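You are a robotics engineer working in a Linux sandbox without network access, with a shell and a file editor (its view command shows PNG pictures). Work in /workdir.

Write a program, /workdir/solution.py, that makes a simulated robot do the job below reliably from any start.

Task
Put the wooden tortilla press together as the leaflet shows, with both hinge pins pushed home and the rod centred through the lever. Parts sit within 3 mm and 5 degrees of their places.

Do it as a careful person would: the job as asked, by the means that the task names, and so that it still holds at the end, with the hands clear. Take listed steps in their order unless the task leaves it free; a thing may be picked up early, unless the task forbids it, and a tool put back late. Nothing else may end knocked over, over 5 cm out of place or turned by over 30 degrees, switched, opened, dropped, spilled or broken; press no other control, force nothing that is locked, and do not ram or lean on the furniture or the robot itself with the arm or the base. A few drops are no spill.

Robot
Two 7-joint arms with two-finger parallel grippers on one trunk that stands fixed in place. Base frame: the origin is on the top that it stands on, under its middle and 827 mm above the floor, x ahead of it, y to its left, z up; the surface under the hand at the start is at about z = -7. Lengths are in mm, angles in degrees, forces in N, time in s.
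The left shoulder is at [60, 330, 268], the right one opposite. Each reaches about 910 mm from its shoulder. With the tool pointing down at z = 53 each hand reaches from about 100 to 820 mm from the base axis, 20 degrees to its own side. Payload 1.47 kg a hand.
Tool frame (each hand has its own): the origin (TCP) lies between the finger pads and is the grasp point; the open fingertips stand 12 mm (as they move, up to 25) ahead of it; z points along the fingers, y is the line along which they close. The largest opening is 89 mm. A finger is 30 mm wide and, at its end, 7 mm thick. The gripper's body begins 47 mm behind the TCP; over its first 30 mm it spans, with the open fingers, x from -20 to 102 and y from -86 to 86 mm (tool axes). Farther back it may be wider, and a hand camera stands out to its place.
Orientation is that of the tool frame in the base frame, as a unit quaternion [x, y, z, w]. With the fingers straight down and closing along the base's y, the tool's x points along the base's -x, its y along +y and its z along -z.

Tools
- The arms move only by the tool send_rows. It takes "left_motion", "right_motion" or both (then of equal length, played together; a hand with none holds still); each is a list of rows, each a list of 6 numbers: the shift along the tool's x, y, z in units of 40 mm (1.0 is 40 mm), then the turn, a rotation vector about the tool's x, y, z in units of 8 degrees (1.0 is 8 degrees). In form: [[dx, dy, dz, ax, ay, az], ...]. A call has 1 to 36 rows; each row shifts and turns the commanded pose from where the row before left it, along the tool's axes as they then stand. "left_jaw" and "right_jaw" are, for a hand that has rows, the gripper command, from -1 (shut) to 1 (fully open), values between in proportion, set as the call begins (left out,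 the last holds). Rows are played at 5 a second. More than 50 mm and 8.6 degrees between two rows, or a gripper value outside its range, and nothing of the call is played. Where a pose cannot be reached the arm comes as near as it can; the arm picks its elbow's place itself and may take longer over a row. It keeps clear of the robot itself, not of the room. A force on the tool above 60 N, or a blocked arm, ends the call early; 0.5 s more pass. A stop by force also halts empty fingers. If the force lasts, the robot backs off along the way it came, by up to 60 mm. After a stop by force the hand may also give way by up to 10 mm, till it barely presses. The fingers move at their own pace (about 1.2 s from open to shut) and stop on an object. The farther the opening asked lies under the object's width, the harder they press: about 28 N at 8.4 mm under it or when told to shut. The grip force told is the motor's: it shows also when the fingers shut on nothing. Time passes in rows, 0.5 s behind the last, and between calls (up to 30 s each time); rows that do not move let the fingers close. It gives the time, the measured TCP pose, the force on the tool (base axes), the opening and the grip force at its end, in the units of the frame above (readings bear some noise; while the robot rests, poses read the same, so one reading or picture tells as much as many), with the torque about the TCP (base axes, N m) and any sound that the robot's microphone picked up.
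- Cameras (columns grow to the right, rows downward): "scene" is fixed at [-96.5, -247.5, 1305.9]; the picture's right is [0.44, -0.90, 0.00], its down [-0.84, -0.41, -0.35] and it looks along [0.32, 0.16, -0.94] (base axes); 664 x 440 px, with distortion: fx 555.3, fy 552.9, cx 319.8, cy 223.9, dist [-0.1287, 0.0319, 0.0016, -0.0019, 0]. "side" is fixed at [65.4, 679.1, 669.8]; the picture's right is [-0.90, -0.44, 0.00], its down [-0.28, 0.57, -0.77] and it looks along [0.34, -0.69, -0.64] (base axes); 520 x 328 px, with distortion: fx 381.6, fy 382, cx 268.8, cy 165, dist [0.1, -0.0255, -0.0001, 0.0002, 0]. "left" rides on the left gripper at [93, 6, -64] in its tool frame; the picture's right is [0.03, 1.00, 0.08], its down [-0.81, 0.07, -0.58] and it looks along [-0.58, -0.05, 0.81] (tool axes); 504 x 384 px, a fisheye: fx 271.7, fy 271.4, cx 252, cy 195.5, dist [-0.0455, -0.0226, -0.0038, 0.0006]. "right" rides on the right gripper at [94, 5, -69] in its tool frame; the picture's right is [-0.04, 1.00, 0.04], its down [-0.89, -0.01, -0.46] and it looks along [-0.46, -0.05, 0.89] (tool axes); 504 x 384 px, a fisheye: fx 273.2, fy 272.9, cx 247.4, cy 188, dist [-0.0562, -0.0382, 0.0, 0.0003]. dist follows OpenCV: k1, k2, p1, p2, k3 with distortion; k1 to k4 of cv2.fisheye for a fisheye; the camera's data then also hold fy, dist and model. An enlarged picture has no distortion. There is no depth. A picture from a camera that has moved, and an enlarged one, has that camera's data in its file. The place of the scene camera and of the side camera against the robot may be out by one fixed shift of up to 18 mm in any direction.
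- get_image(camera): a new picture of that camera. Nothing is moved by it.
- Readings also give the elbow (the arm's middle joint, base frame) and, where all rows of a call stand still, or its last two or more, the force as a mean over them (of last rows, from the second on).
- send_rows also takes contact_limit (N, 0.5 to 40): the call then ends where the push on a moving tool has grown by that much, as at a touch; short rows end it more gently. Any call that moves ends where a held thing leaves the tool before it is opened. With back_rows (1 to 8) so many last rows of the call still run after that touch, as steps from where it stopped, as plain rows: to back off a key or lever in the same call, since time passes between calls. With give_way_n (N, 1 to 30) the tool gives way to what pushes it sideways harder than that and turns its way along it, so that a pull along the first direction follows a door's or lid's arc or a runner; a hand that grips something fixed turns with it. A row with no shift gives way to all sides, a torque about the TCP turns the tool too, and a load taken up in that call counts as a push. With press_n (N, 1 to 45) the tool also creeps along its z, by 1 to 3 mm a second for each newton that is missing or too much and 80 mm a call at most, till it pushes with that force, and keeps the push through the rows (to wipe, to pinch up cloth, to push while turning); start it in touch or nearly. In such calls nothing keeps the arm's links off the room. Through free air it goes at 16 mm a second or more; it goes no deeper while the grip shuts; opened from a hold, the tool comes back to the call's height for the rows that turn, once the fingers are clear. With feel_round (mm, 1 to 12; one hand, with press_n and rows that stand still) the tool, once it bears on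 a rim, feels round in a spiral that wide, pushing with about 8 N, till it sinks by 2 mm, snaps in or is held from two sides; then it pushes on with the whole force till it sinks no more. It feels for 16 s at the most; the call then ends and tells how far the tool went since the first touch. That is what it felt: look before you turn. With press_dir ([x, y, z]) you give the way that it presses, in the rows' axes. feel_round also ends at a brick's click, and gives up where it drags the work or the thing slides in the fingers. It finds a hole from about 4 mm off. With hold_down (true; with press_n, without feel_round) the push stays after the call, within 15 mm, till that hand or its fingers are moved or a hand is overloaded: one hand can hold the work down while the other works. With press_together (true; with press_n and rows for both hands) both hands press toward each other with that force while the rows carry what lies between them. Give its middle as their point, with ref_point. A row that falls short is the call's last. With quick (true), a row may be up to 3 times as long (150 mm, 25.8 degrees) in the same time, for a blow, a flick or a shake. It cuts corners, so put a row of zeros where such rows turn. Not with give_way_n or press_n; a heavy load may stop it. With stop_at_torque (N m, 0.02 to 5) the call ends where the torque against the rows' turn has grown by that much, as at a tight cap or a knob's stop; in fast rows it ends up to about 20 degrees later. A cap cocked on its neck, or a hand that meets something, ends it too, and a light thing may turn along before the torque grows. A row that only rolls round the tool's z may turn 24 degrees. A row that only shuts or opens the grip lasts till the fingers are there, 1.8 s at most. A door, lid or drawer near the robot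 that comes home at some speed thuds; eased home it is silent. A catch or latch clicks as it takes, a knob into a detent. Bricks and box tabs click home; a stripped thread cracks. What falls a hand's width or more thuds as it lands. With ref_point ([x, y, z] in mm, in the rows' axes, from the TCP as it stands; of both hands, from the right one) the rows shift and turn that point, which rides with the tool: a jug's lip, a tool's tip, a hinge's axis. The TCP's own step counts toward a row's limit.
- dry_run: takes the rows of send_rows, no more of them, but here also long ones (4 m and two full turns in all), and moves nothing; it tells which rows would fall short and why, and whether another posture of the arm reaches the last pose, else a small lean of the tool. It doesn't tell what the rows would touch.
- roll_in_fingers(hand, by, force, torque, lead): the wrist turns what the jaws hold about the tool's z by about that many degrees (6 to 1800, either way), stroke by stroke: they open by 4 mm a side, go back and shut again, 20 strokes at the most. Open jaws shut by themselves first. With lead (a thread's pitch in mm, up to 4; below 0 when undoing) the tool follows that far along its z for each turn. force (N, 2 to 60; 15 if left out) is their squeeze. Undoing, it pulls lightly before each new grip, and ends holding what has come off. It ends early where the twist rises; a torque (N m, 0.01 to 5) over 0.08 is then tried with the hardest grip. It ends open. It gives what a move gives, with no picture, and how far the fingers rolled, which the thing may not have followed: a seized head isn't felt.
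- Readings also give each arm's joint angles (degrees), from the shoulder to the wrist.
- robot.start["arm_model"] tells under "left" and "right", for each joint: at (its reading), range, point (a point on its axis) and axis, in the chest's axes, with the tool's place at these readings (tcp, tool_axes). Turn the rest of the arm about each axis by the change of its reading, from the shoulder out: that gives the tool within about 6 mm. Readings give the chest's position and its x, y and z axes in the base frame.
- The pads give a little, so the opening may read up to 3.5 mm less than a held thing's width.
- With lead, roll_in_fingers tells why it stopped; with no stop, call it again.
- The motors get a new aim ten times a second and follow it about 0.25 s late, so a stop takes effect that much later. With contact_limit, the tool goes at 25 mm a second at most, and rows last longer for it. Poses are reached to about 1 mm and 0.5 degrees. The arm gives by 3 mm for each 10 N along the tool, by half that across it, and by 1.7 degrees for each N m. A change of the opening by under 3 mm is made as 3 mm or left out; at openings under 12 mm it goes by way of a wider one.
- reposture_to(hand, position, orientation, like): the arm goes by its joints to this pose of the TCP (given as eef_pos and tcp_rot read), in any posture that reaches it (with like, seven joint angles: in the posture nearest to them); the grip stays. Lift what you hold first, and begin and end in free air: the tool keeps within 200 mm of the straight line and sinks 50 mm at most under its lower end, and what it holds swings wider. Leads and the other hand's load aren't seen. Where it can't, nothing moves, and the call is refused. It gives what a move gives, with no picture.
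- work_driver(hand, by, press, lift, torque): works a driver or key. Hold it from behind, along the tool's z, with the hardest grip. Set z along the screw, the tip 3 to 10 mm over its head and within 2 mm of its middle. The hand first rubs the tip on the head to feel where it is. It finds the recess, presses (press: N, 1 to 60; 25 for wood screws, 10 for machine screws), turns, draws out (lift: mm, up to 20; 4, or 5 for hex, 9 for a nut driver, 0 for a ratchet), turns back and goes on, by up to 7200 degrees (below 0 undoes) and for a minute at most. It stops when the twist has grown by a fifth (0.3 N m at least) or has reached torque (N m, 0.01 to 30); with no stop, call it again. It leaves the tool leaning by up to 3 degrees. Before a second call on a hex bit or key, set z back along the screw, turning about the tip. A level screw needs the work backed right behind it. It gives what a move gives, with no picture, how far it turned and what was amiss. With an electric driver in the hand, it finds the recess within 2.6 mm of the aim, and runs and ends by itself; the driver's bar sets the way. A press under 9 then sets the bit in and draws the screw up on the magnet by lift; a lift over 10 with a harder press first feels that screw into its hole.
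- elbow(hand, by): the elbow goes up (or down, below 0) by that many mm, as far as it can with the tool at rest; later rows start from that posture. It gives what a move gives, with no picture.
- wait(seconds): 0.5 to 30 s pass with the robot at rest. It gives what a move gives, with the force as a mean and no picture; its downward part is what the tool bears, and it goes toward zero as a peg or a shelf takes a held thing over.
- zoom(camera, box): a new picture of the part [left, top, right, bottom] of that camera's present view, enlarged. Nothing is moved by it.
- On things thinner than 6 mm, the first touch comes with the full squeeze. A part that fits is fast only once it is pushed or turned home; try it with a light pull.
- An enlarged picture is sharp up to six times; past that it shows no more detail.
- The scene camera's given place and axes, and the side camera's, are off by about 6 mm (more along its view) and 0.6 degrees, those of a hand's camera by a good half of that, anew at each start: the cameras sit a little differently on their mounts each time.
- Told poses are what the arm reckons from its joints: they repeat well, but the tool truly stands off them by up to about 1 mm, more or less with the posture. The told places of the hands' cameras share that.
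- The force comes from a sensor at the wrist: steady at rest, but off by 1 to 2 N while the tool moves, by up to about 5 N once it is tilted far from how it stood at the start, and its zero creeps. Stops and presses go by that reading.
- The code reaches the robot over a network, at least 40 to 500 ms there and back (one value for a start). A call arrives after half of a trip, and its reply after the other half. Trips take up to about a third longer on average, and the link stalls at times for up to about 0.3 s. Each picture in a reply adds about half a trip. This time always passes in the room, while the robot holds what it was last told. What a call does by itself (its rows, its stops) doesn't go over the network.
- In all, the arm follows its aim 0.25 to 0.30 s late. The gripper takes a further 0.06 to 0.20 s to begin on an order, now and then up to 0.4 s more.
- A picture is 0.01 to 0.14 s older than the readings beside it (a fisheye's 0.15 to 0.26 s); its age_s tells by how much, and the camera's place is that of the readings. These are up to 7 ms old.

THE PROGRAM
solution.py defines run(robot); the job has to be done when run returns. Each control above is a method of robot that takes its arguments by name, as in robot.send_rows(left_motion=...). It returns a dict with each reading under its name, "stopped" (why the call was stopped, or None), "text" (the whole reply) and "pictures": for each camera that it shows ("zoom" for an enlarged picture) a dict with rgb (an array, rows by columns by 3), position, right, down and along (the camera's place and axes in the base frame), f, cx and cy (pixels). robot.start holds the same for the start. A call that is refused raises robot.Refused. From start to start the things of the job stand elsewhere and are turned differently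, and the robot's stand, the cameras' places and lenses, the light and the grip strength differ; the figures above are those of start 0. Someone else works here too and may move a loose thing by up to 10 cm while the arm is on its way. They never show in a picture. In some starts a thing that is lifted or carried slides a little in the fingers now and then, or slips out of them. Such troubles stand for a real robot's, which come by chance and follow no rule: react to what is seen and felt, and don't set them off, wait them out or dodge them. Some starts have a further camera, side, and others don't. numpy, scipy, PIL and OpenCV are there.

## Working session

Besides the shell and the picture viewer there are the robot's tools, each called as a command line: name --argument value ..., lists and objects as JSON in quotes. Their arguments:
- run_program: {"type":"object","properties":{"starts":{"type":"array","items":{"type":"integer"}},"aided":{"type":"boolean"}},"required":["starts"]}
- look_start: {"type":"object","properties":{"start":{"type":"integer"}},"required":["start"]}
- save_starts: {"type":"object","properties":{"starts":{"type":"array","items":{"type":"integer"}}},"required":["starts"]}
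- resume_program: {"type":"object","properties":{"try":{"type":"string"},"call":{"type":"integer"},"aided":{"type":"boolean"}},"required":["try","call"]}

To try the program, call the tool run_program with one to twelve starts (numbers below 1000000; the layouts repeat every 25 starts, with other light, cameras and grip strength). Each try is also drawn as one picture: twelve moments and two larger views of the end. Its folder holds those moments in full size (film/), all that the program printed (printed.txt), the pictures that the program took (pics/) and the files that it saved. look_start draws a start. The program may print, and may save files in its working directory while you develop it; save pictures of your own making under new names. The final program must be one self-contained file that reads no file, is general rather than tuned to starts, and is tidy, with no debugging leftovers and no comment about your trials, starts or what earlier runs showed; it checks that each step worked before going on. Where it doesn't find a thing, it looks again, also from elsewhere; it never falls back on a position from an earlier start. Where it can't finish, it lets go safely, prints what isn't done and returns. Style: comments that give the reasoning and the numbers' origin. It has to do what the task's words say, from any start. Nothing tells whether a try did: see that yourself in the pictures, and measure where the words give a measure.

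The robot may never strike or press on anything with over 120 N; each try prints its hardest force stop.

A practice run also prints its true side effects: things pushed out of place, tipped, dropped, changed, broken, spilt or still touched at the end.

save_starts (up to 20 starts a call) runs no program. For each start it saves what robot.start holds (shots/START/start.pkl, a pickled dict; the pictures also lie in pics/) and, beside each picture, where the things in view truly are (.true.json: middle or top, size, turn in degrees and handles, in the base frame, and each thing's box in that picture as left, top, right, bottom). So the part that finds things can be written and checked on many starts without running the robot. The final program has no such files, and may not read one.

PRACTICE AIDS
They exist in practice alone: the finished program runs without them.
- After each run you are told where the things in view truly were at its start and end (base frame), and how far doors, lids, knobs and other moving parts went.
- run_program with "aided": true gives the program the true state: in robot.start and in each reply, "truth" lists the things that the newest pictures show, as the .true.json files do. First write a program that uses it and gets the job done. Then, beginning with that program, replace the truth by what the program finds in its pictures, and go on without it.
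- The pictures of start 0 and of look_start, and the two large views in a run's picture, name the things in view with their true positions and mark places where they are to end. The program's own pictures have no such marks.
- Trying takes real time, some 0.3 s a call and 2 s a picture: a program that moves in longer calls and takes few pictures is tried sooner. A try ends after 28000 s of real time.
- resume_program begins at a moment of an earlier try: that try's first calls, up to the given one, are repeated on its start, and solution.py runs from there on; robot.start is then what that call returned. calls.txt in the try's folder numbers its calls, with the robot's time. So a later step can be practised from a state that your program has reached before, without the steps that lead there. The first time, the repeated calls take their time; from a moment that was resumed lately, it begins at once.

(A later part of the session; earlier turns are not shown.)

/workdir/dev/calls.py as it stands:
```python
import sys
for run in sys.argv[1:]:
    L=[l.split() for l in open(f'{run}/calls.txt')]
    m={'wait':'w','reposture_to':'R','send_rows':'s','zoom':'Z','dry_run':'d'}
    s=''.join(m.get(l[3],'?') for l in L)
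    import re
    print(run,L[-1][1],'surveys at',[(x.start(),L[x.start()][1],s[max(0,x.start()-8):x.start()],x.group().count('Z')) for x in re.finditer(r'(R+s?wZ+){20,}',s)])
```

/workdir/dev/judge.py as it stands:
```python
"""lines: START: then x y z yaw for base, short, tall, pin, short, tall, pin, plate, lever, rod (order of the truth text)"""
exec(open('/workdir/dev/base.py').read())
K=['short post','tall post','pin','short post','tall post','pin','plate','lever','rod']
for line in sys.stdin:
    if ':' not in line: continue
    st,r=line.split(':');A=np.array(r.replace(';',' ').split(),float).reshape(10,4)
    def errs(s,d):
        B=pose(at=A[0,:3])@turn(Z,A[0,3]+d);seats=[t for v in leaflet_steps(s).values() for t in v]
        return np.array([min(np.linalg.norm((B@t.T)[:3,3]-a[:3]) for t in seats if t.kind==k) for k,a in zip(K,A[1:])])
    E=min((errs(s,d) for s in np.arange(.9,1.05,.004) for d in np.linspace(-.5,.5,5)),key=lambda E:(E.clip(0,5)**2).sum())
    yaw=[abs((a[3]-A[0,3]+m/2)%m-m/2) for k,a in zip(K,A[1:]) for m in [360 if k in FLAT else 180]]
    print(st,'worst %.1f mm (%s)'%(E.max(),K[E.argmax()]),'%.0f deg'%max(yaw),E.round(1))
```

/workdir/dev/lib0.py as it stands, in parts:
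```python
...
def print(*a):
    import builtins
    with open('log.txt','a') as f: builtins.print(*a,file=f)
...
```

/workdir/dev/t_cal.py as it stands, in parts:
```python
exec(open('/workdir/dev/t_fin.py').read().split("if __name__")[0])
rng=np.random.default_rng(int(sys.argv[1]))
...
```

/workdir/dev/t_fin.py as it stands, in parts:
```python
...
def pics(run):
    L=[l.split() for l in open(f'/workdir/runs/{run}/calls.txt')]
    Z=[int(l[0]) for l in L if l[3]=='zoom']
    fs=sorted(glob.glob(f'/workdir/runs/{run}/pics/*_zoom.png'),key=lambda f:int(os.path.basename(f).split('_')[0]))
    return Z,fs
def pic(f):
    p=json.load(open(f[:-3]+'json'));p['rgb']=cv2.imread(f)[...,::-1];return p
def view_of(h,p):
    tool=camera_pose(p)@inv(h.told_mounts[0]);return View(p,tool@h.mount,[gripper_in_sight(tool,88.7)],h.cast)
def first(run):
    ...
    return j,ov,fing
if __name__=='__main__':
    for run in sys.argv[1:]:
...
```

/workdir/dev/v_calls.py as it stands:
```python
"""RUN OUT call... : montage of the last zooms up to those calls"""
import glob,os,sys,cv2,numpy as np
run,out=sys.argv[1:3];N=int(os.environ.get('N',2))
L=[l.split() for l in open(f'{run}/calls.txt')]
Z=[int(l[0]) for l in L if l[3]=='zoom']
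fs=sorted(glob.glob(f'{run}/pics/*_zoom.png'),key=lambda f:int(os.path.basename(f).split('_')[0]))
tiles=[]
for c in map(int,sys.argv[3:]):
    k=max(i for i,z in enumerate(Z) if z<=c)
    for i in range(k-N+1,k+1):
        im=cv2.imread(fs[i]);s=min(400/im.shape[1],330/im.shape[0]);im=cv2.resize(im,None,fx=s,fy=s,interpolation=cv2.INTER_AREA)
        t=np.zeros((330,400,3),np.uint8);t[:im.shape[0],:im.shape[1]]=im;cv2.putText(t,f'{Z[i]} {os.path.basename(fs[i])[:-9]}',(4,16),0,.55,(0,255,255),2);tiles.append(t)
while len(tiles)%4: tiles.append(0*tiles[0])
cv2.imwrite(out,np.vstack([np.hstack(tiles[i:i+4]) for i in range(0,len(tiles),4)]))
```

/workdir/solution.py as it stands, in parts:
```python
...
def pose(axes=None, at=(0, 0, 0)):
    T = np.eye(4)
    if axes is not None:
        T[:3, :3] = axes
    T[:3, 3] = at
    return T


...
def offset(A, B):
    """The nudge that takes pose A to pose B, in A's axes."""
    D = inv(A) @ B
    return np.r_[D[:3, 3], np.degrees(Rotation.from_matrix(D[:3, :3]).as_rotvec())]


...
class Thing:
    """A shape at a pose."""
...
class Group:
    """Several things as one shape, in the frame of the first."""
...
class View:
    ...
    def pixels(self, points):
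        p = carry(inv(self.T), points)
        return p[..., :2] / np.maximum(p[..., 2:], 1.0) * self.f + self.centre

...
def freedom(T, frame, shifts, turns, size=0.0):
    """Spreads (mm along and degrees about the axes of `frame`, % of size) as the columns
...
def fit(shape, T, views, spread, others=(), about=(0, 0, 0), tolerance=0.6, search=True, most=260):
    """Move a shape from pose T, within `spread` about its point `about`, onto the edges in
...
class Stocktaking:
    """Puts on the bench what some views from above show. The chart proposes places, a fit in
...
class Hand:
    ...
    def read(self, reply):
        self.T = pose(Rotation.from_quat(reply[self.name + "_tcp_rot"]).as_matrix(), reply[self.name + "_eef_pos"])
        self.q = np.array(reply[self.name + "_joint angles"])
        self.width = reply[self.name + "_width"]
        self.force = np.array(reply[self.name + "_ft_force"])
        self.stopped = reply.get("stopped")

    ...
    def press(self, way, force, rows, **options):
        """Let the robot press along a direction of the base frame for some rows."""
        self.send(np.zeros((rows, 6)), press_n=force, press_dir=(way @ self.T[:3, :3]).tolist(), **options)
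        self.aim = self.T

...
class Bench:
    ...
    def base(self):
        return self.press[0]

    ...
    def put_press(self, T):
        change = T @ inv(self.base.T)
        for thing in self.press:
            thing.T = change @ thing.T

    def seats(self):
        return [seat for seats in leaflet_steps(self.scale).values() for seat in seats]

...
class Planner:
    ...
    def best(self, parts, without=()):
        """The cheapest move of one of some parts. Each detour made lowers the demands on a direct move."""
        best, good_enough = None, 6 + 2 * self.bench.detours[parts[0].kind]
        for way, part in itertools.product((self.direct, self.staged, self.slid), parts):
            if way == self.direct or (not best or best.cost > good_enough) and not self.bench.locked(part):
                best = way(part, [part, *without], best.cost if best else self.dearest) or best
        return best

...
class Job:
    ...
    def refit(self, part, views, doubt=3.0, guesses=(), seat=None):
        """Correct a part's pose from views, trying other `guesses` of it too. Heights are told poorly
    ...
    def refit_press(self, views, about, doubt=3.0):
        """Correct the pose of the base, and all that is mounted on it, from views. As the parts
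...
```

View /workdir/runs/045_start192/film.png

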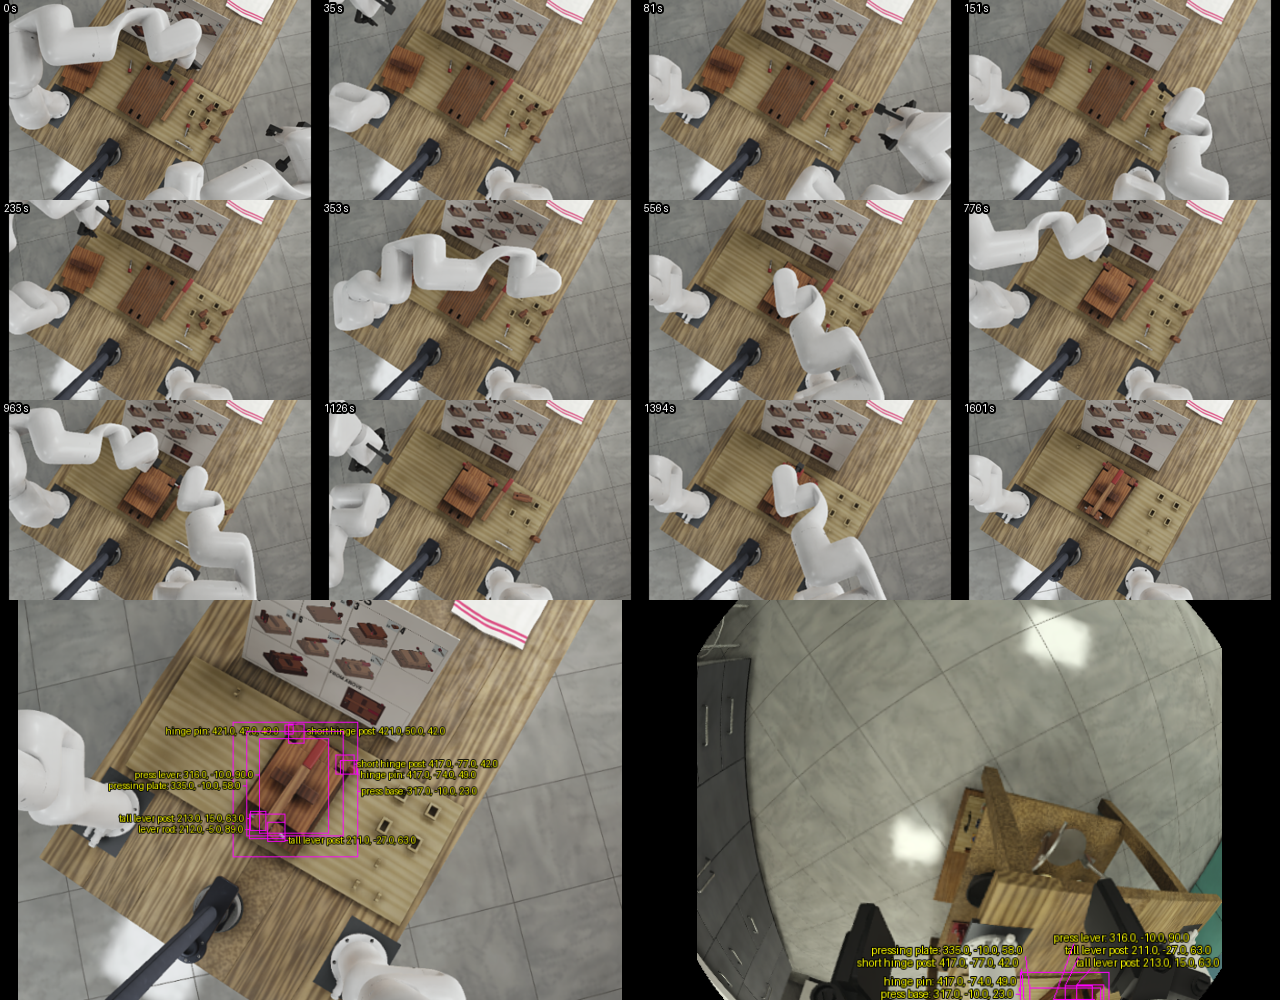

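run_program --starts '[194,195,196,198,199,200,201,202]'

```text
start 194: the program ran to its end; ended at 1088 s after 682 calls; force stops 0; side effects: none; picture: runs/046_start194/film.png
truly, at the start (base frame, mm): press base middle [340.0, 62.0, 20.0], turned -102.0 degrees; short hinge post middle [268.0, -168.0, 28.0], turned -161.0 degrees; tall lever post middle [195.0, -150.0, 50.0], turned 92.0 degrees; hinge pin middle [454.0, 304.0, 12.0], turned 136.0 degrees; short hinge post middle [556.0, -112.0, 7.0], turned -174.0 degrees; tall lever post middle [530.0, -273.0, 40.0], turned -113.0 degrees; hinge pin middle [322.0, -72.0, 12.0], turned -5.0 degrees; pressing plate middle [301.0, 280.0, 27.0], turned -90.0 degrees; press lever middle [350.0, -117.0, 16.0], turned 91.0 degrees; lever rod middle [229.0, -251.0, 18.0], turned -87.0 degrees; tortilla press board middle [337.0, 27.0, 8.0], turned -87.0 degrees; tortilla press leaflet middle [652.0, 103.0, 128.0], turned -80.0 degrees
truly, at the end (base frame, mm): press base middle [341.0, 62.0, 20.0], turned -102.0 degrees; short hinge post middle [431.0, -24.0, 40.0], turned -103.0 degrees; tall lever post middle [231.0, 64.0, 61.0], turned 78.0 degrees; hinge pin middle [457.0, 102.0, 47.0], turned 78.0 degrees; short hinge post middle [458.0, 104.0, 40.0], turned -102.0 degrees; tall lever post middle [239.0, 107.0, 61.0], turned -102.0 degrees; hinge pin middle [432.0, -21.0, 46.0], turned -103.0 degrees; pressing plate middle [359.0, 59.0, 56.0], turned -102.0 degrees; press lever middle [340.0, 62.0, 89.0], turned -103.0 degrees; lever rod middle [235.0, 85.0, 89.0], turned -102.0 degrees
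truly, parts that move: nutcracker lever turns from 0 (shut) to 100 (open) degrees: 100 at the start, 100 to 100 on the way, 100 at the end

start 195: the program ran to its end; ended at 1221 s after 713 calls; force stops 0; side effects: none; picture: runs/046_start195/film.png
truly, at the start (base frame, mm): press base middle [318.0, 37.0, 23.0], turned 104.0 degrees; short hinge post middle [514.0, 12.0, 22.0], turned -148.0 degrees; tall lever post middle [528.0, -215.0, 44.0], turned -142.0 degrees; hinge pin middle [480.0, 398.0, 11.0], turned -127.0 degrees; short hinge post middle [289.0, -295.0, 32.0], turned -105.0 degrees; tall lever post middle [198.0, -269.0, 53.0], turned 122.0 degrees; hinge pin middle [419.0, -244.0, 15.0], turned -86.0 degrees; pressing plate middle [285.0, 268.0, 31.0], turned 41.0 degrees; press lever middle [348.0, -143.0, 19.0], turned 93.0 degrees; lever rod middle [229.0, -250.0, 22.0], turned -86.0 degrees; tortilla press leaflet middle [654.0, 88.0, 131.0], turned -86.0 degrees; tortilla press board middle [338.0, 33.0, 11.0], turned -86.0 degrees
truly, at the end (base frame, mm): press base middle [318.0, 37.0, 23.0], turned 104.0 degrees; short hinge post middle [196.0, 76.0, 44.0], turned -76.0 degrees; tall lever post middle [420.0, 85.0, 65.0], turned -76.0 degrees; hinge pin middle [197.0, 73.0, 50.0], turned 104.0 degrees; short hinge post middle [229.0, -54.0, 44.0], turned 104.0 degrees; tall lever post middle [431.0, 42.0, 65.0], turned 103.0 degrees; hinge pin middle [228.0, -51.0, 50.0], turned -76.0 degrees; pressing plate middle [300.0, 32.0, 60.0], turned 104.0 degrees; press lever middle [319.0, 37.0, 94.0], turned 103.0 degrees; lever rod middle [425.0, 63.0, 93.0], turned -76.0 degrees

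start 196: the program ran to its end; ended at 1203 s after 777 calls; force stops 0; side effects: none; picture: runs/046_start196/film.png
truly, at the start (base frame, mm): press base middle [337.0, 2.0, 14.0], turned -89.0 degrees; short hinge post middle [303.0, -196.0, 23.0], turned 34.0 degrees; tall lever post middle [512.0, -317.0, 35.0], turned -109.0 degrees; hinge pin middle [543.0, -49.0, -3.0], turned -96.0 degrees; short hinge post middle [225.0, -371.0, 23.0], turned 104.0 degrees; tall lever post middle [480.0, -198.0, 45.0], turned -38.0 degrees; hinge pin middle [416.0, -286.0, 7.0], turned 22.0 degrees; pressing plate middle [343.0, 220.0, 22.0], turned -88.0 degrees; press lever middle [331.0, -148.0, 10.0], turned 97.0 degrees; lever rod middle [208.0, -277.0, 13.0], turned -91.0 degrees; tortilla press board middle [337.0, -6.0, 2.0], turned -91.0 degrees; tortilla press leaflet middle [715.0, -15.0, 123.0], turned -96.0 degrees
truly, at the end (base frame, mm): press base middle [339.0, 1.0, 14.0], turned -89.0 degrees; short hinge post middle [446.0, -64.0, 35.0], turned 91.0 degrees; tall lever post middle [230.0, 23.0, 56.0], turned -89.0 degrees; hinge pin middle [445.0, 66.0, 42.0], turned 91.0 degrees; short hinge post middle [445.0, 69.0, 35.0], turned 91.0 degrees; tall lever post middle [230.0, -22.0, 56.0], turned -89.0 degrees; hinge pin middle [446.0, -61.0, 42.0], turned -90.0 degrees; pressing plate middle [358.0, 1.0, 51.0], turned -90.0 degrees; press lever middle [338.0, 2.0, 84.0], turned -90.0 degrees; lever rod middle [230.0, 1.0, 84.0], turned -90.0 degrees
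truly, parts that move: nutcracker lever turns from 0 (shut) to 100 (open) degrees: 100 at the start, 100 to 100 on the way, 100 at the end

start 198: the program ran to its end; ended at 1721 s after 1002 calls; force stops 0; side effects: none; picture: runs/046_start198/film.png
truly, at the start (base frame, mm): press base middle [348.0, 22.0, 22.0], turned -89.0 degrees; short hinge post middle [302.0, -351.0, 31.0], turned -52.0 degrees; tall lever post middle [422.0, -329.0, 53.0], turned -176.0 degrees; hinge pin middle [423.0, 153.0, 14.0], turned 34.0 degrees; short hinge post middle [598.0, -208.0, 9.0], turned 150.0 degrees; tall lever post middle [234.0, -197.0, 53.0], turned 109.0 degrees; hinge pin middle [319.0, -197.0, 14.0], turned 171.0 degrees; pressing plate middle [248.0, 315.0, 30.0], turned 101.0 degrees; press lever middle [374.0, -105.0, 18.0], turned 91.0 degrees; lever rod middle [240.0, -268.0, 21.0], turned -85.0 degrees; tortilla press board middle [344.0, 21.0, 10.0], turned -85.0 degrees; tortilla press leaflet middle [729.0, -22.0, 130.0], turned -69.0 degrees
truly, at the end (base frame, mm): press base middle [349.0, 23.0, 22.0], turned -88.0 degrees; short hinge post middle [457.0, 93.0, 43.0], turned 92.0 degrees; tall lever post middle [237.0, 42.0, 65.0], turned -88.0 degrees; hinge pin middle [460.0, -40.0, 50.0], turned -88.0 degrees; short hinge post middle [460.0, -42.0, 43.0], turned -88.0 degrees; tall lever post middle [239.0, -4.0, 65.0], turned 92.0 degrees; hinge pin middle [457.0, 90.0, 50.0], turned 92.0 degrees; pressing plate middle [369.0, 23.0, 60.0], turned -89.0 degrees; press lever middle [348.0, 23.0, 94.0], turned -87.0 degrees; lever rod middle [238.0, 19.0, 93.0], turned -88.0 degrees

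start 199: the program ran to its end; ended at 1874 s after 1113 calls; force stops 0; side effects: none; picture: runs/046_start199/film.png
truly, at the start (base frame, mm): press base middle [345.0, -3.0, 17.0], turned -91.0 degrees; short hinge post middle [461.0, -257.0, 25.0], turned 4.0 degrees; tall lever post middle [322.0, -236.0, 47.0], turned 118.0 degrees; hinge pin middle [460.0, 186.0, 9.0], turned 71.0 degrees; short hinge post middle [375.0, -268.0, 25.0], turned 115.0 degrees; tall lever post middle [165.0, -207.0, 37.0], turned 20.0 degrees; hinge pin middle [201.0, -360.0, 9.0], turned -3.0 degrees; pressing plate middle [284.0, 277.0, 24.0], turned 3.0 degrees; press lever middle [349.0, -125.0, 13.0], turned 92.0 degrees; lever rod middle [213.0, -255.0, 15.0], turned -90.0 degrees; tortilla press board middle [341.0, 18.0, 4.0], turned -90.0 degrees; tortilla press leaflet middle [676.0, 110.0, 125.0], turned -82.0 degrees
truly, at the end (base frame, mm): press base middle [348.0, 5.0, 17.0], turned -90.0 degrees; short hinge post middle [454.0, 73.0, 37.0], turned 90.0 degrees; tall lever post middle [238.0, 26.0, 59.0], turned -90.0 degrees; hinge pin middle [454.0, 70.0, 44.0], turned 90.0 degrees; short hinge post middle [455.0, -60.0, 37.0], turned -90.0 degrees; tall lever post middle [238.0, -18.0, 59.0], turned -89.0 degrees; hinge pin middle [455.0, -58.0, 44.0], turned -90.0 degrees; pressing plate middle [366.0, 6.0, 54.0], turned -90.0 degrees; press lever middle [346.0, 4.0, 87.0], turned -89.0 degrees; lever rod middle [238.0, 3.0, 86.0], turned 90.0 degrees

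start 200: the program ran to its end; ended at 1052 s after 682 calls; force stops 0; side effects: none; picture: runs/046_start200/film.png
truly, at the start (base frame, mm): press base middle [342.0, 4.0, 18.0], turned -93.0 degrees; short hinge post middle [293.0, -333.0, 27.0], turned -133.0 degrees; tall lever post middle [190.0, -150.0, 49.0], turned -149.0 degrees; hinge pin middle [373.0, 351.0, 10.0], turned -23.0 degrees; short hinge post middle [511.0, -56.0, 27.0], turned 40.0 degrees; tall lever post middle [433.0, -362.0, 49.0], turned 95.0 degrees; hinge pin middle [425.0, -227.0, 10.0], turned -131.0 degrees; pressing plate middle [290.0, 215.0, 26.0], turned 83.0 degrees; press lever middle [340.0, -137.0, 14.0], turned 88.0 degrees; lever rod middle [211.0, -267.0, 17.0], turned 87.0 degrees; tortilla press board middle [352.0, 3.0, 6.0], turned -93.0 degrees; tortilla press leaflet middle [689.0, -62.0, 126.0], turned -98.0 degrees
truly, at the end (base frame, mm): press base middle [344.0, 3.0, 18.0], turned -93.0 degrees; short hinge post middle [448.0, -71.0, 39.0], turned 86.0 degrees; tall lever post middle [231.0, -14.0, 61.0], turned -93.0 degrees; hinge pin middle [456.0, 60.0, 46.0], turned 87.0 degrees; short hinge post middle [456.0, 63.0, 39.0], turned 87.0 degrees; tall lever post middle [235.0, 31.0, 61.0], turned -94.0 degrees; hinge pin middle [448.0, -68.0, 46.0], turned -94.0 degrees; pressing plate middle [363.0, 2.0, 56.0], turned -93.0 degrees; press lever middle [343.0, 2.0, 89.0], turned -93.0 degrees; lever rod middle [234.0, 8.0, 89.0], turned -94.0 degrees

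start 201: the program ran to its end; ended at 1000 s after 697 calls; force stops 0; side effects: none; picture: runs/046_start201/film.png
truly, at the start (base frame, mm): press base middle [293.0, 37.0, 19.0], turned -175.0 degrees; short hinge post middle [207.0, -147.0, 28.0], turned 9.0 degrees; tall lever post middle [351.0, -326.0, 49.0], turned 87.0 degrees; hinge pin middle [484.0, 278.0, 11.0], turned -29.0 degrees; short hinge post middle [505.0, -247.0, 28.0], turned -179.0 degrees; tall lever post middle [488.0, -338.0, 49.0], turned -70.0 degrees; hinge pin middle [290.0, -186.0, 11.0], turned -120.0 degrees; pressing plate middle [279.0, 311.0, 27.0], turned 73.0 degrees; press lever middle [352.0, -123.0, 15.0], turned 94.0 degrees; lever rod middle [232.0, -250.0, 18.0], turned -88.0 degrees; tortilla press board middle [347.0, 29.0, 6.0], turned -88.0 degrees; tortilla press leaflet middle [673.0, 122.0, 127.0], turned -91.0 degrees
truly, at the end (base frame, mm): press base middle [295.0, 37.0, 19.0], turned -175.0 degrees; short hinge post middle [238.0, -77.0, 39.0], turned 5.0 degrees; tall lever post middle [263.0, 144.0, 61.0], turned -175.0 degrees; hinge pin middle [241.0, -76.0, 46.0], turned -175.0 degrees; short hinge post middle [371.0, -64.0, 39.0], turned -175.0 degrees; tall lever post middle [308.0, 149.0, 61.0], turned 5.0 degrees; hinge pin middle [368.0, -64.0, 46.0], turned 5.0 degrees; pressing plate middle [296.0, 18.0, 56.0], turned -175.0 degrees; press lever middle [295.0, 38.0, 89.0], turned -175.0 degrees; lever rod middle [286.0, 147.0, 89.0], turned 5.0 degrees

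start 202: the program ran to its end; ended at 1797 s after 944 calls; force stops 0; side effects: none; picture: runs/046_start202/film.png
truly, at the start (base frame, mm): press base middle [353.0, 132.0, 19.0], turned 99.0 degrees; short hinge post middle [426.0, -49.0, 27.0], turned -31.0 degrees; tall lever post middle [358.0, -342.0, 48.0], turned -56.0 degrees; hinge pin middle [469.0, 345.0, 8.0], turned -173.0 degrees; short hinge post middle [370.0, -224.0, 27.0], turned 92.0 degrees; tall lever post middle [444.0, -249.0, 48.0], turned -39.0 degrees; hinge pin middle [287.0, -334.0, 11.0], turned -129.0 degrees; pressing plate middle [302.0, 346.0, 26.0], turned -179.0 degrees; press lever middle [298.0, -88.0, 15.0], turned -39.0 degrees; lever rod middle [236.0, -250.0, 18.0], turned -84.0 degrees; tortilla press leaflet middle [649.0, 68.0, 128.0], turned -87.0 degrees; tortilla press board middle [332.0, 26.0, 7.0], turned -84.0 degrees
truly, at the end (base frame, mm): press base middle [351.0, 132.0, 19.0], turned 99.0 degrees; short hinge post middle [238.0, 179.0, 39.0], turned -81.0 degrees; tall lever post middle [453.0, 170.0, 60.0], turned -81.0 degrees; hinge pin middle [258.0, 55.0, 45.0], turned -81.0 degrees; short hinge post middle [258.0, 52.0, 39.0], turned 100.0 degrees; tall lever post middle [459.0, 127.0, 60.0], turned -81.0 degrees; hinge pin middle [238.0, 177.0, 45.0], turned 99.0 degrees; pressing plate middle [333.0, 130.0, 55.0], turned 99.0 degrees; press lever middle [352.0, 132.0, 87.0], turned 100.0 degrees; lever rod middle [455.0, 149.0, 86.0], turned 99.0 degrees
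```

```bash
cd /workdir; md5sum solution.py; python dev/judge.py <<'E'
194: 341 62 20 -102;431 -24 40 -103;231 64 61 78;457 102 47 78;458 104 40 -102;239 107 61 -102;432 -21 46 -103;359 59 56 -102;340 62 89 -103;235 85 89 -102
195: 318 37 23 104;196 76 44 -76;420 85 65 -76;197 73 50 104;229 -54 44 104;431 42 65 103;228 -51 50 -76;300 32 60 104;319 37 94 103;425 63 93 -76
196: 339 1 14 -89;446 -64 35 91;230 23 56 -89;445 66 42 91;445 69 35 91;230 -22 56 -89;446 -61 42 -90;358 1 51 -90;338 2 84 -90;230 1 84 -90
198: 349 23 22 -88;457 93 43 92;237 42 65 -88;460 -40 50 -88;460 -42 43 -88;239 -4 65 92;457 90 50 92;369 23 60 -89;348 23 94 -87;238 19 93 -88
199: 348 5 17 -90;454 73 37 90;238 26 59 -90;454 70 44 90;455 -60 37 -90;238 -18 59 -89;455 -58 44 -90;366 6 54 -90;346 4 87 -89;238 3 86 90
200: 344 3 18 -93;448 -71 39 86;231 -14 61 -93;456 60 46 87;456 63 39 87;235 31 61 -94;448 -68 46 -94;363 2 56 -93;343 2 89 -93;234 8 89 -94
201: 295 37 19 -175;238 -77 39 5;263 144 61 -175;241 -76 46 -175;371 -64 39 -175;308 149 61 5;368 -64 46 5;296 18 56 -175;295 38 89 -175;286 147 89 5
202: 351 132 19 99;238 179 39 -81;453 170 60 -81;258 55 45 -81;258 52 39 100;459 127 60 -81;238 177 45 99;333 130 55 99;352 132 87 100;455 149 86 99
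E
for d in runs/046_*; do echo "$d: $(head -3 $d/printed.txt)"; done; python dev/calls.py runs/046_*; grep -nE "^import|^from|open\(|print\(|# dev" solution.py; ls runs/046_start199/film
```

```text
e25a47ea36e59ad08841402e80974afd  solution.py
194 worst 1.9 mm (tall post) 1 deg [0.3 1.1 1.6 0.4 1.9 1.2 1.4 0.8 1.1]
195 worst 1.3 mm (plate) 1 deg [0.6 0.7 1.1 0.5 0.7 0.9 1.3 0.9 1.2]
196 worst 1.7 mm (pin) 1 deg [1.2 0.9 1.7 1.4 0.4 1.1 0.6 1.3 1. ]
198 worst 1.9 mm (pin) 1 deg [0.4 0.8 1.9 0.6 1.6 0.2 0.6 1.  1.3]
199 worst 1.9 mm (rod) 1 deg [1.3 1.  1.7 1.1 1.4 1.6 1.7 1.  1.9]
200 worst 2.0 mm (tall post) 1 deg [1.3 2.  0.3 0.8 0.9 1.8 1.  1.4 1.2]
201 worst 1.4 mm (pin) 0 deg [1.  0.4 0.9 1.  1.2 1.4 0.9 0.8 1.3]
202 worst 1.5 mm (pin) 1 deg [0.2 1.  1.  0.3 0.6 1.5 1.2 0.7 1.3]
runs/046_start194: 
runs/046_start195: 
runs/046_start196: 
runs/046_start198: 
runs/046_start199: 
runs/046_start200: 
runs/046_start201: 
runs/046_start202: 
runs/046_start194 1088.0 surveys at [(2, '5.5', 'ww', 32)]
runs/046_start195 1221.3 surveys at [(2, '5.7', 'ww', 32)]
runs/046_start196 1202.7 surveys at [(2, '4.4', 'ww', 32), (315, '489.4', 'ssssRsww', 28)]
runs/046_start198 1720.5 surveys at [(2, '4.6', 'ww', 32), (104, '171.5', 'RdswZwws', 28), (404, '667.7', 'ZZssssss', 28)]
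runs/046_start199 1873.7 surveys at [(2, '4.6', 'ww', 32), (498, '848.6', 'swZRwZww', 24), (693, '1182.7', 'RwZRwZww', 24)]
runs/046_start200 1052.5 surveys at [(2, '5.2', 'ww', 32)]
runs/046_start201 999.5 surveys at [(2, '5.0', 'ww', 32)]
runs/046_start202 1797.1 surveys at [(2, '6.0', 'ww', 32), (104, '178.3', 'RdswZwws', 28)]
1:import contextlib
2:import functools
3:import itertools
4:from collections import Counter, namedtuple
6:import cv2
7:import numpy as np
8:from numpy.linalg import inv
9:from scipy.ndimage import gaussian_filter1d, maximum_filter1d
10:from scipy.optimize import least_squares
11:from scipy.spatial.distance import cdist
12:from scipy.spatial.transform import Rotation
2534:        print("Gave up:", trouble)
2535:        print("Not done:", "; ".join(job.undone()) or "the last check of the finished press")
00_0s.png
01_48s.png
02_82s.png
03_180s.png
04_288s.png
05_454s.png
06_629s.png
07_867s.png
08_1071s.png
09_1318s.png
10_1541s.png
11_1874s.png
```

View /workdir/runs/046_start199/film.png

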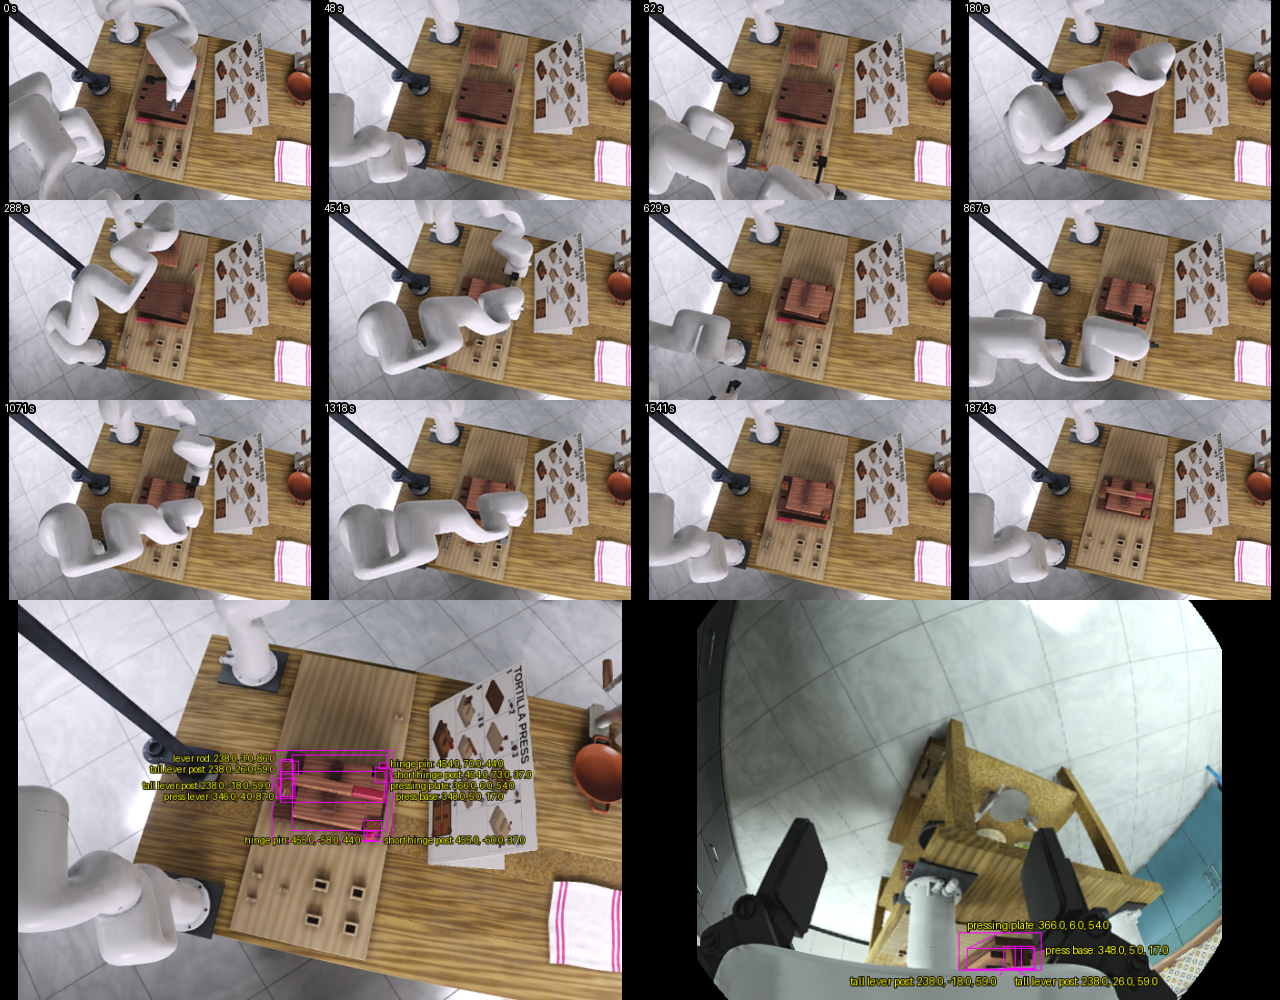

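```bash
cd /workdir && md5sum solution.py && python - <<'E'
import ast,re,collections
src=open('solution.py').read();t=ast.parse(src)
used=collections.Counter()
for n in ast.walk(t):
    if isinstance(n,ast.Name) and isinstance(n.ctx,ast.Load): used[n.id]+=1
    if isinstance(n,ast.Attribute) and isinstance(n.ctx,ast.Load): used[n.attr]+=1
for n in ast.walk(t):
    names=[]
    if isinstance(n,(ast.Import,ast.ImportFrom)): names=[a.asname or a.name for a in n.names]
    elif isinstance(n,(ast.FunctionDef,ast.ClassDef)): names=[n.name]
    elif isinstance(n,ast.Name) and isinstance(n.ctx,ast.Store): names=[n.id]
    elif isinstance(n,ast.Attribute) and isinstance(n.ctx,ast.Store): names=[n.attr]
    for x in names:
        if not used[x] and x not in('_','__init__','run'): print('unused',x,n.lineno)
for f in ast.walk(t):
    if isinstance(f,ast.FunctionDef):
        loads={n.id for n in ast.walk(f) if isinstance(n,ast.Name) and isinstance(n.ctx,ast.Load)}
        stores={n.id for n in ast.walk(f) if isinstance(n,ast.Name) and isinstance(n.ctx,ast.Store)}|{a.arg for a in f.args.args}
        if stores-loads-{'_','self'}: print('local',f.name,f.lineno,stores-loads-{'_','self'})
E
N=2 python dev/v_calls.py runs/046_start199 v/c1.jpg 498 693; N=2 python dev/v_calls.py runs/046_start198 v/c2.jpg 104 404;  N=2 python dev/v_calls.py runs/046_start202 v/c3.jpg 104; N=2 python dev/v_calls.py runs/046_start196 v/c4.jpg 315; python -c "
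import cv2,numpy as np
a,b,c,d=[cv2.imread(f'v/c{i}.jpg') for i in (1,2,3,4)];c[:,800:]=d[:,:800];cv2.imwrite('v/c046.jpg',cv2.resize(np.vstack([a,b,c]),None,fx=.8,fy=.8,interpolation=cv2.INTER_AREA))"
python - <<'E'
m={'wait':'w','reposture_to':'R','send_rows':'s','zoom':'Z','dry_run':'d'}
for st,a,b in((199,200,860),(198,370,415)):
    L=[l.split() for l in open(f'/workdir/runs/046_start{st}/calls.txt')][a:b]
    print(st,''.join(m[l[3]] for l in L).replace('RwZ','.'))
E
```

```text
e25a47ea36e59ad08841402e80974afd  solution.py
unused least_squares 10
local outline 270 {'eye'}
199 ZZZswZZsssssswwswZ.....sRdswZssssssswwswZ.RRR....sRdswZssssRdwZZssRRRdsswZZsssssssssssssssRRRwwswZ.sRdRRRdssssssssssssssssssRRRwwRswZ.RRRRRRswZR.R..sRdswZsssdssRdwZZssRRdsswZZsssssssssssssRRwwRRswZ.sRdRRdsssssssssssssssssRRwwRswZ.sRdRRdsssssssssssssssRRwwRswZ.ww............RRRRRswZ...........RRsRRdsRRdsssssssssssssssssRRwwRswZ.sRdRRdssssssssssssssssRRwwRswZ.sRdRRdssssssssssssssssRRwwRswZ.....ww............RRRRRswZ...........RRsRRdsRRdsssssssssssssssssRRwwRswZR.sRRdRRdsssssssssssssssssRRwwRswZ..R....
198 ssssssssssswwRdwZZsswwsRdwZZssssssRRswZ..
```

View /workdir/v/c046.jpg

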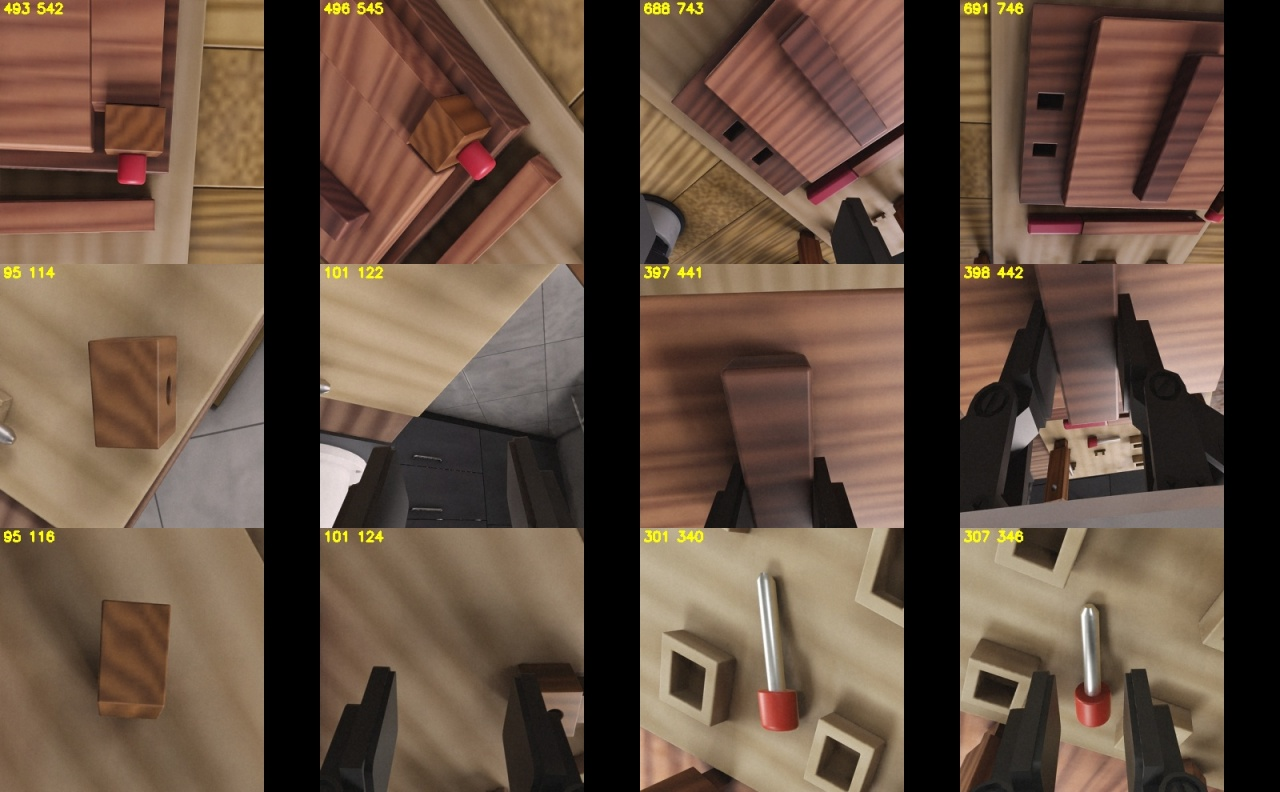

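```bash
cd /workdir && md5sum solution.py && cat > dev/t_199.py <<'E'
exec(open('/workdir/dev/t_fin.py').read().split("if __name__")[0])
run='046_start199';j,ov,fing=first(run);note=lambda *a:0;show=lambda *a:0
b=j.bench;print(Stocktaking(b,ov).run(),b.scale,b.base.T[:3,3]);j.surveyed=b.base.T
S=b.seats();b.loose=[t for t in b.loose if t.kind in('lever','rod','tall post')]
b.press+=[Thing(s.kind,b.shapes[s.kind],b.base.T@s.T) for s in S[:5]]
Zs,fs=pics(run);L=[l.split() for l in open(f'runs/{run}/calls.txt')]
m={'wait':'w','reposture_to':'R','send_rows':'s','zoom':'Z','dry_run':'d'};txt=''.join(m[l[3]] for l in L)
import re
for x in re.finditer(r'ds{14,}R+wwR*swZR+wZ',txt):
    k=Zs.index(x.end());P=[pic(f) for f in fs[k-1:k+1]];best=None
    for h in j.hands:
        V=[view_of(h,p) for p in P];f=fit(Group(b.press),b.base.T,V,freedom(b.base.T,pose(),(3,3,2),(0,0,.8)),most=450)
        if not best or f.score>best[0].score: best=f,V,h
    f,V,h=best;b.put_press(f.T)
    i=min((3,4),key=lambda i:np.linalg.norm(V[0].pixels((b.base.T@S[i].T)[:3,3])-np.array(V[0].rgb.shape[1::-1])/2))
    try:
        j.refit_press(V,(b.base.T@S[i].T)[:3,3]);out=[]
        for q in (i,i-3):
            p=b.press[q+1];j.refit(p,V,seat=S[q]);out.append(offset(b.base.T@S[i].T if q==i else b.base.T@S[q].T,p.T)[:3]);p.T=b.base.T@S[q].T
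        print(x.end(),h.name,round(f.score,2),'seat',i,'base',b.base.T[:3,3],'pin',out[0],'post',out[1])
    except Trouble as e: print(x.end(),e)
E
ls shots/199 2>&1 | head -2
```

```text
e25a47ea36e59ad08841402e80974afd  solution.py
ls: cannot access 'shots/199': No such file or directory
```

save_starts --starts '[199]'

```text
shots/199: start.pkl, pics/000_scene.true.json, pics/000_right.true.json, pics/000_left.true.json, pics/000_side.true.json
```

```bash
cd /workdir && md5sum solution.py && wc -l solution.py && grep -n "least_squares" solution.py src/*.py && ls runs | tail -5 && cat dev/t_199.py
```

```text
e25a47ea36e59ad08841402e80974afd  solution.py
2535 solution.py
solution.py:10:from scipy.optimize import least_squares
src/a_geom.py:10:from scipy.optimize import least_squares
046_start198
046_start199
046_start200
046_start201
046_start202
exec(open('/workdir/dev/t_fin.py').read().split("if __name__")[0])
run='046_start199';j,ov,fing=first(run);note=lambda *a:0;show=lambda *a:0
b=j.bench;print(Stocktaking(b,ov).run(),b.scale,b.base.T[:3,3]);j.surveyed=b.base.T
S=b.seats();b.loose=[t for t in b.loose if t.kind in('lever','rod','tall post')]
b.press+=[Thing(s.kind,b.shapes[s.kind],b.base.T@s.T) for s in S[:5]]
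Zs,fs=pics(run);L=[l.split() for l in open(f'runs/{run}/calls.txt')]
m={'wait':'w','reposture_to':'R','send_rows':'s','zoom':'Z','dry_run':'d'};txt=''.join(m[l[3]] for l in L)
import re
for x in re.finditer(r'ds{14,}R+wwR*swZR+wZ',txt):
    k=Zs.index(x.end());P=[pic(f) for f in fs[k-1:k+1]];best=None
    for h in j.hands:
        V=[view_of(h,p) for p in P];f=fit(Group(b.press),b.base.T,V,freedom(b.base.T,pose(),(3,3,2),(0,0,.8)),most=450)
        if not best or f.score>best[0].score: best=f,V,h
    f,V,h=best;b.put_press(f.T)
    i=min((3,4),key=lambda i:np.linalg.norm(V[0].pixels((b.base.T@S[i].T)[:3,3])-np.array(V[0].rgb.shape[1::-1])/2))
    try:
        j.refit_press(V,(b.base.T@S[i].T)[:3,3]);out=[]
        for q in (i,i-3):
            p=b.press[q+1];j.refit(p,V,seat=S[q]);out.append(offset(b.base.T@S[i].T if q==i else b.base.T@S[q].T,p.T)[:3]);p.T=b.base.T@S[q].T
        print(x.end(),h.name,round(f.score,2),'seat',i,'base',b.base.T[:3,3],'pin',out[0],'post',out[1])
    except Trouble as e: print(x.end(),e)
```

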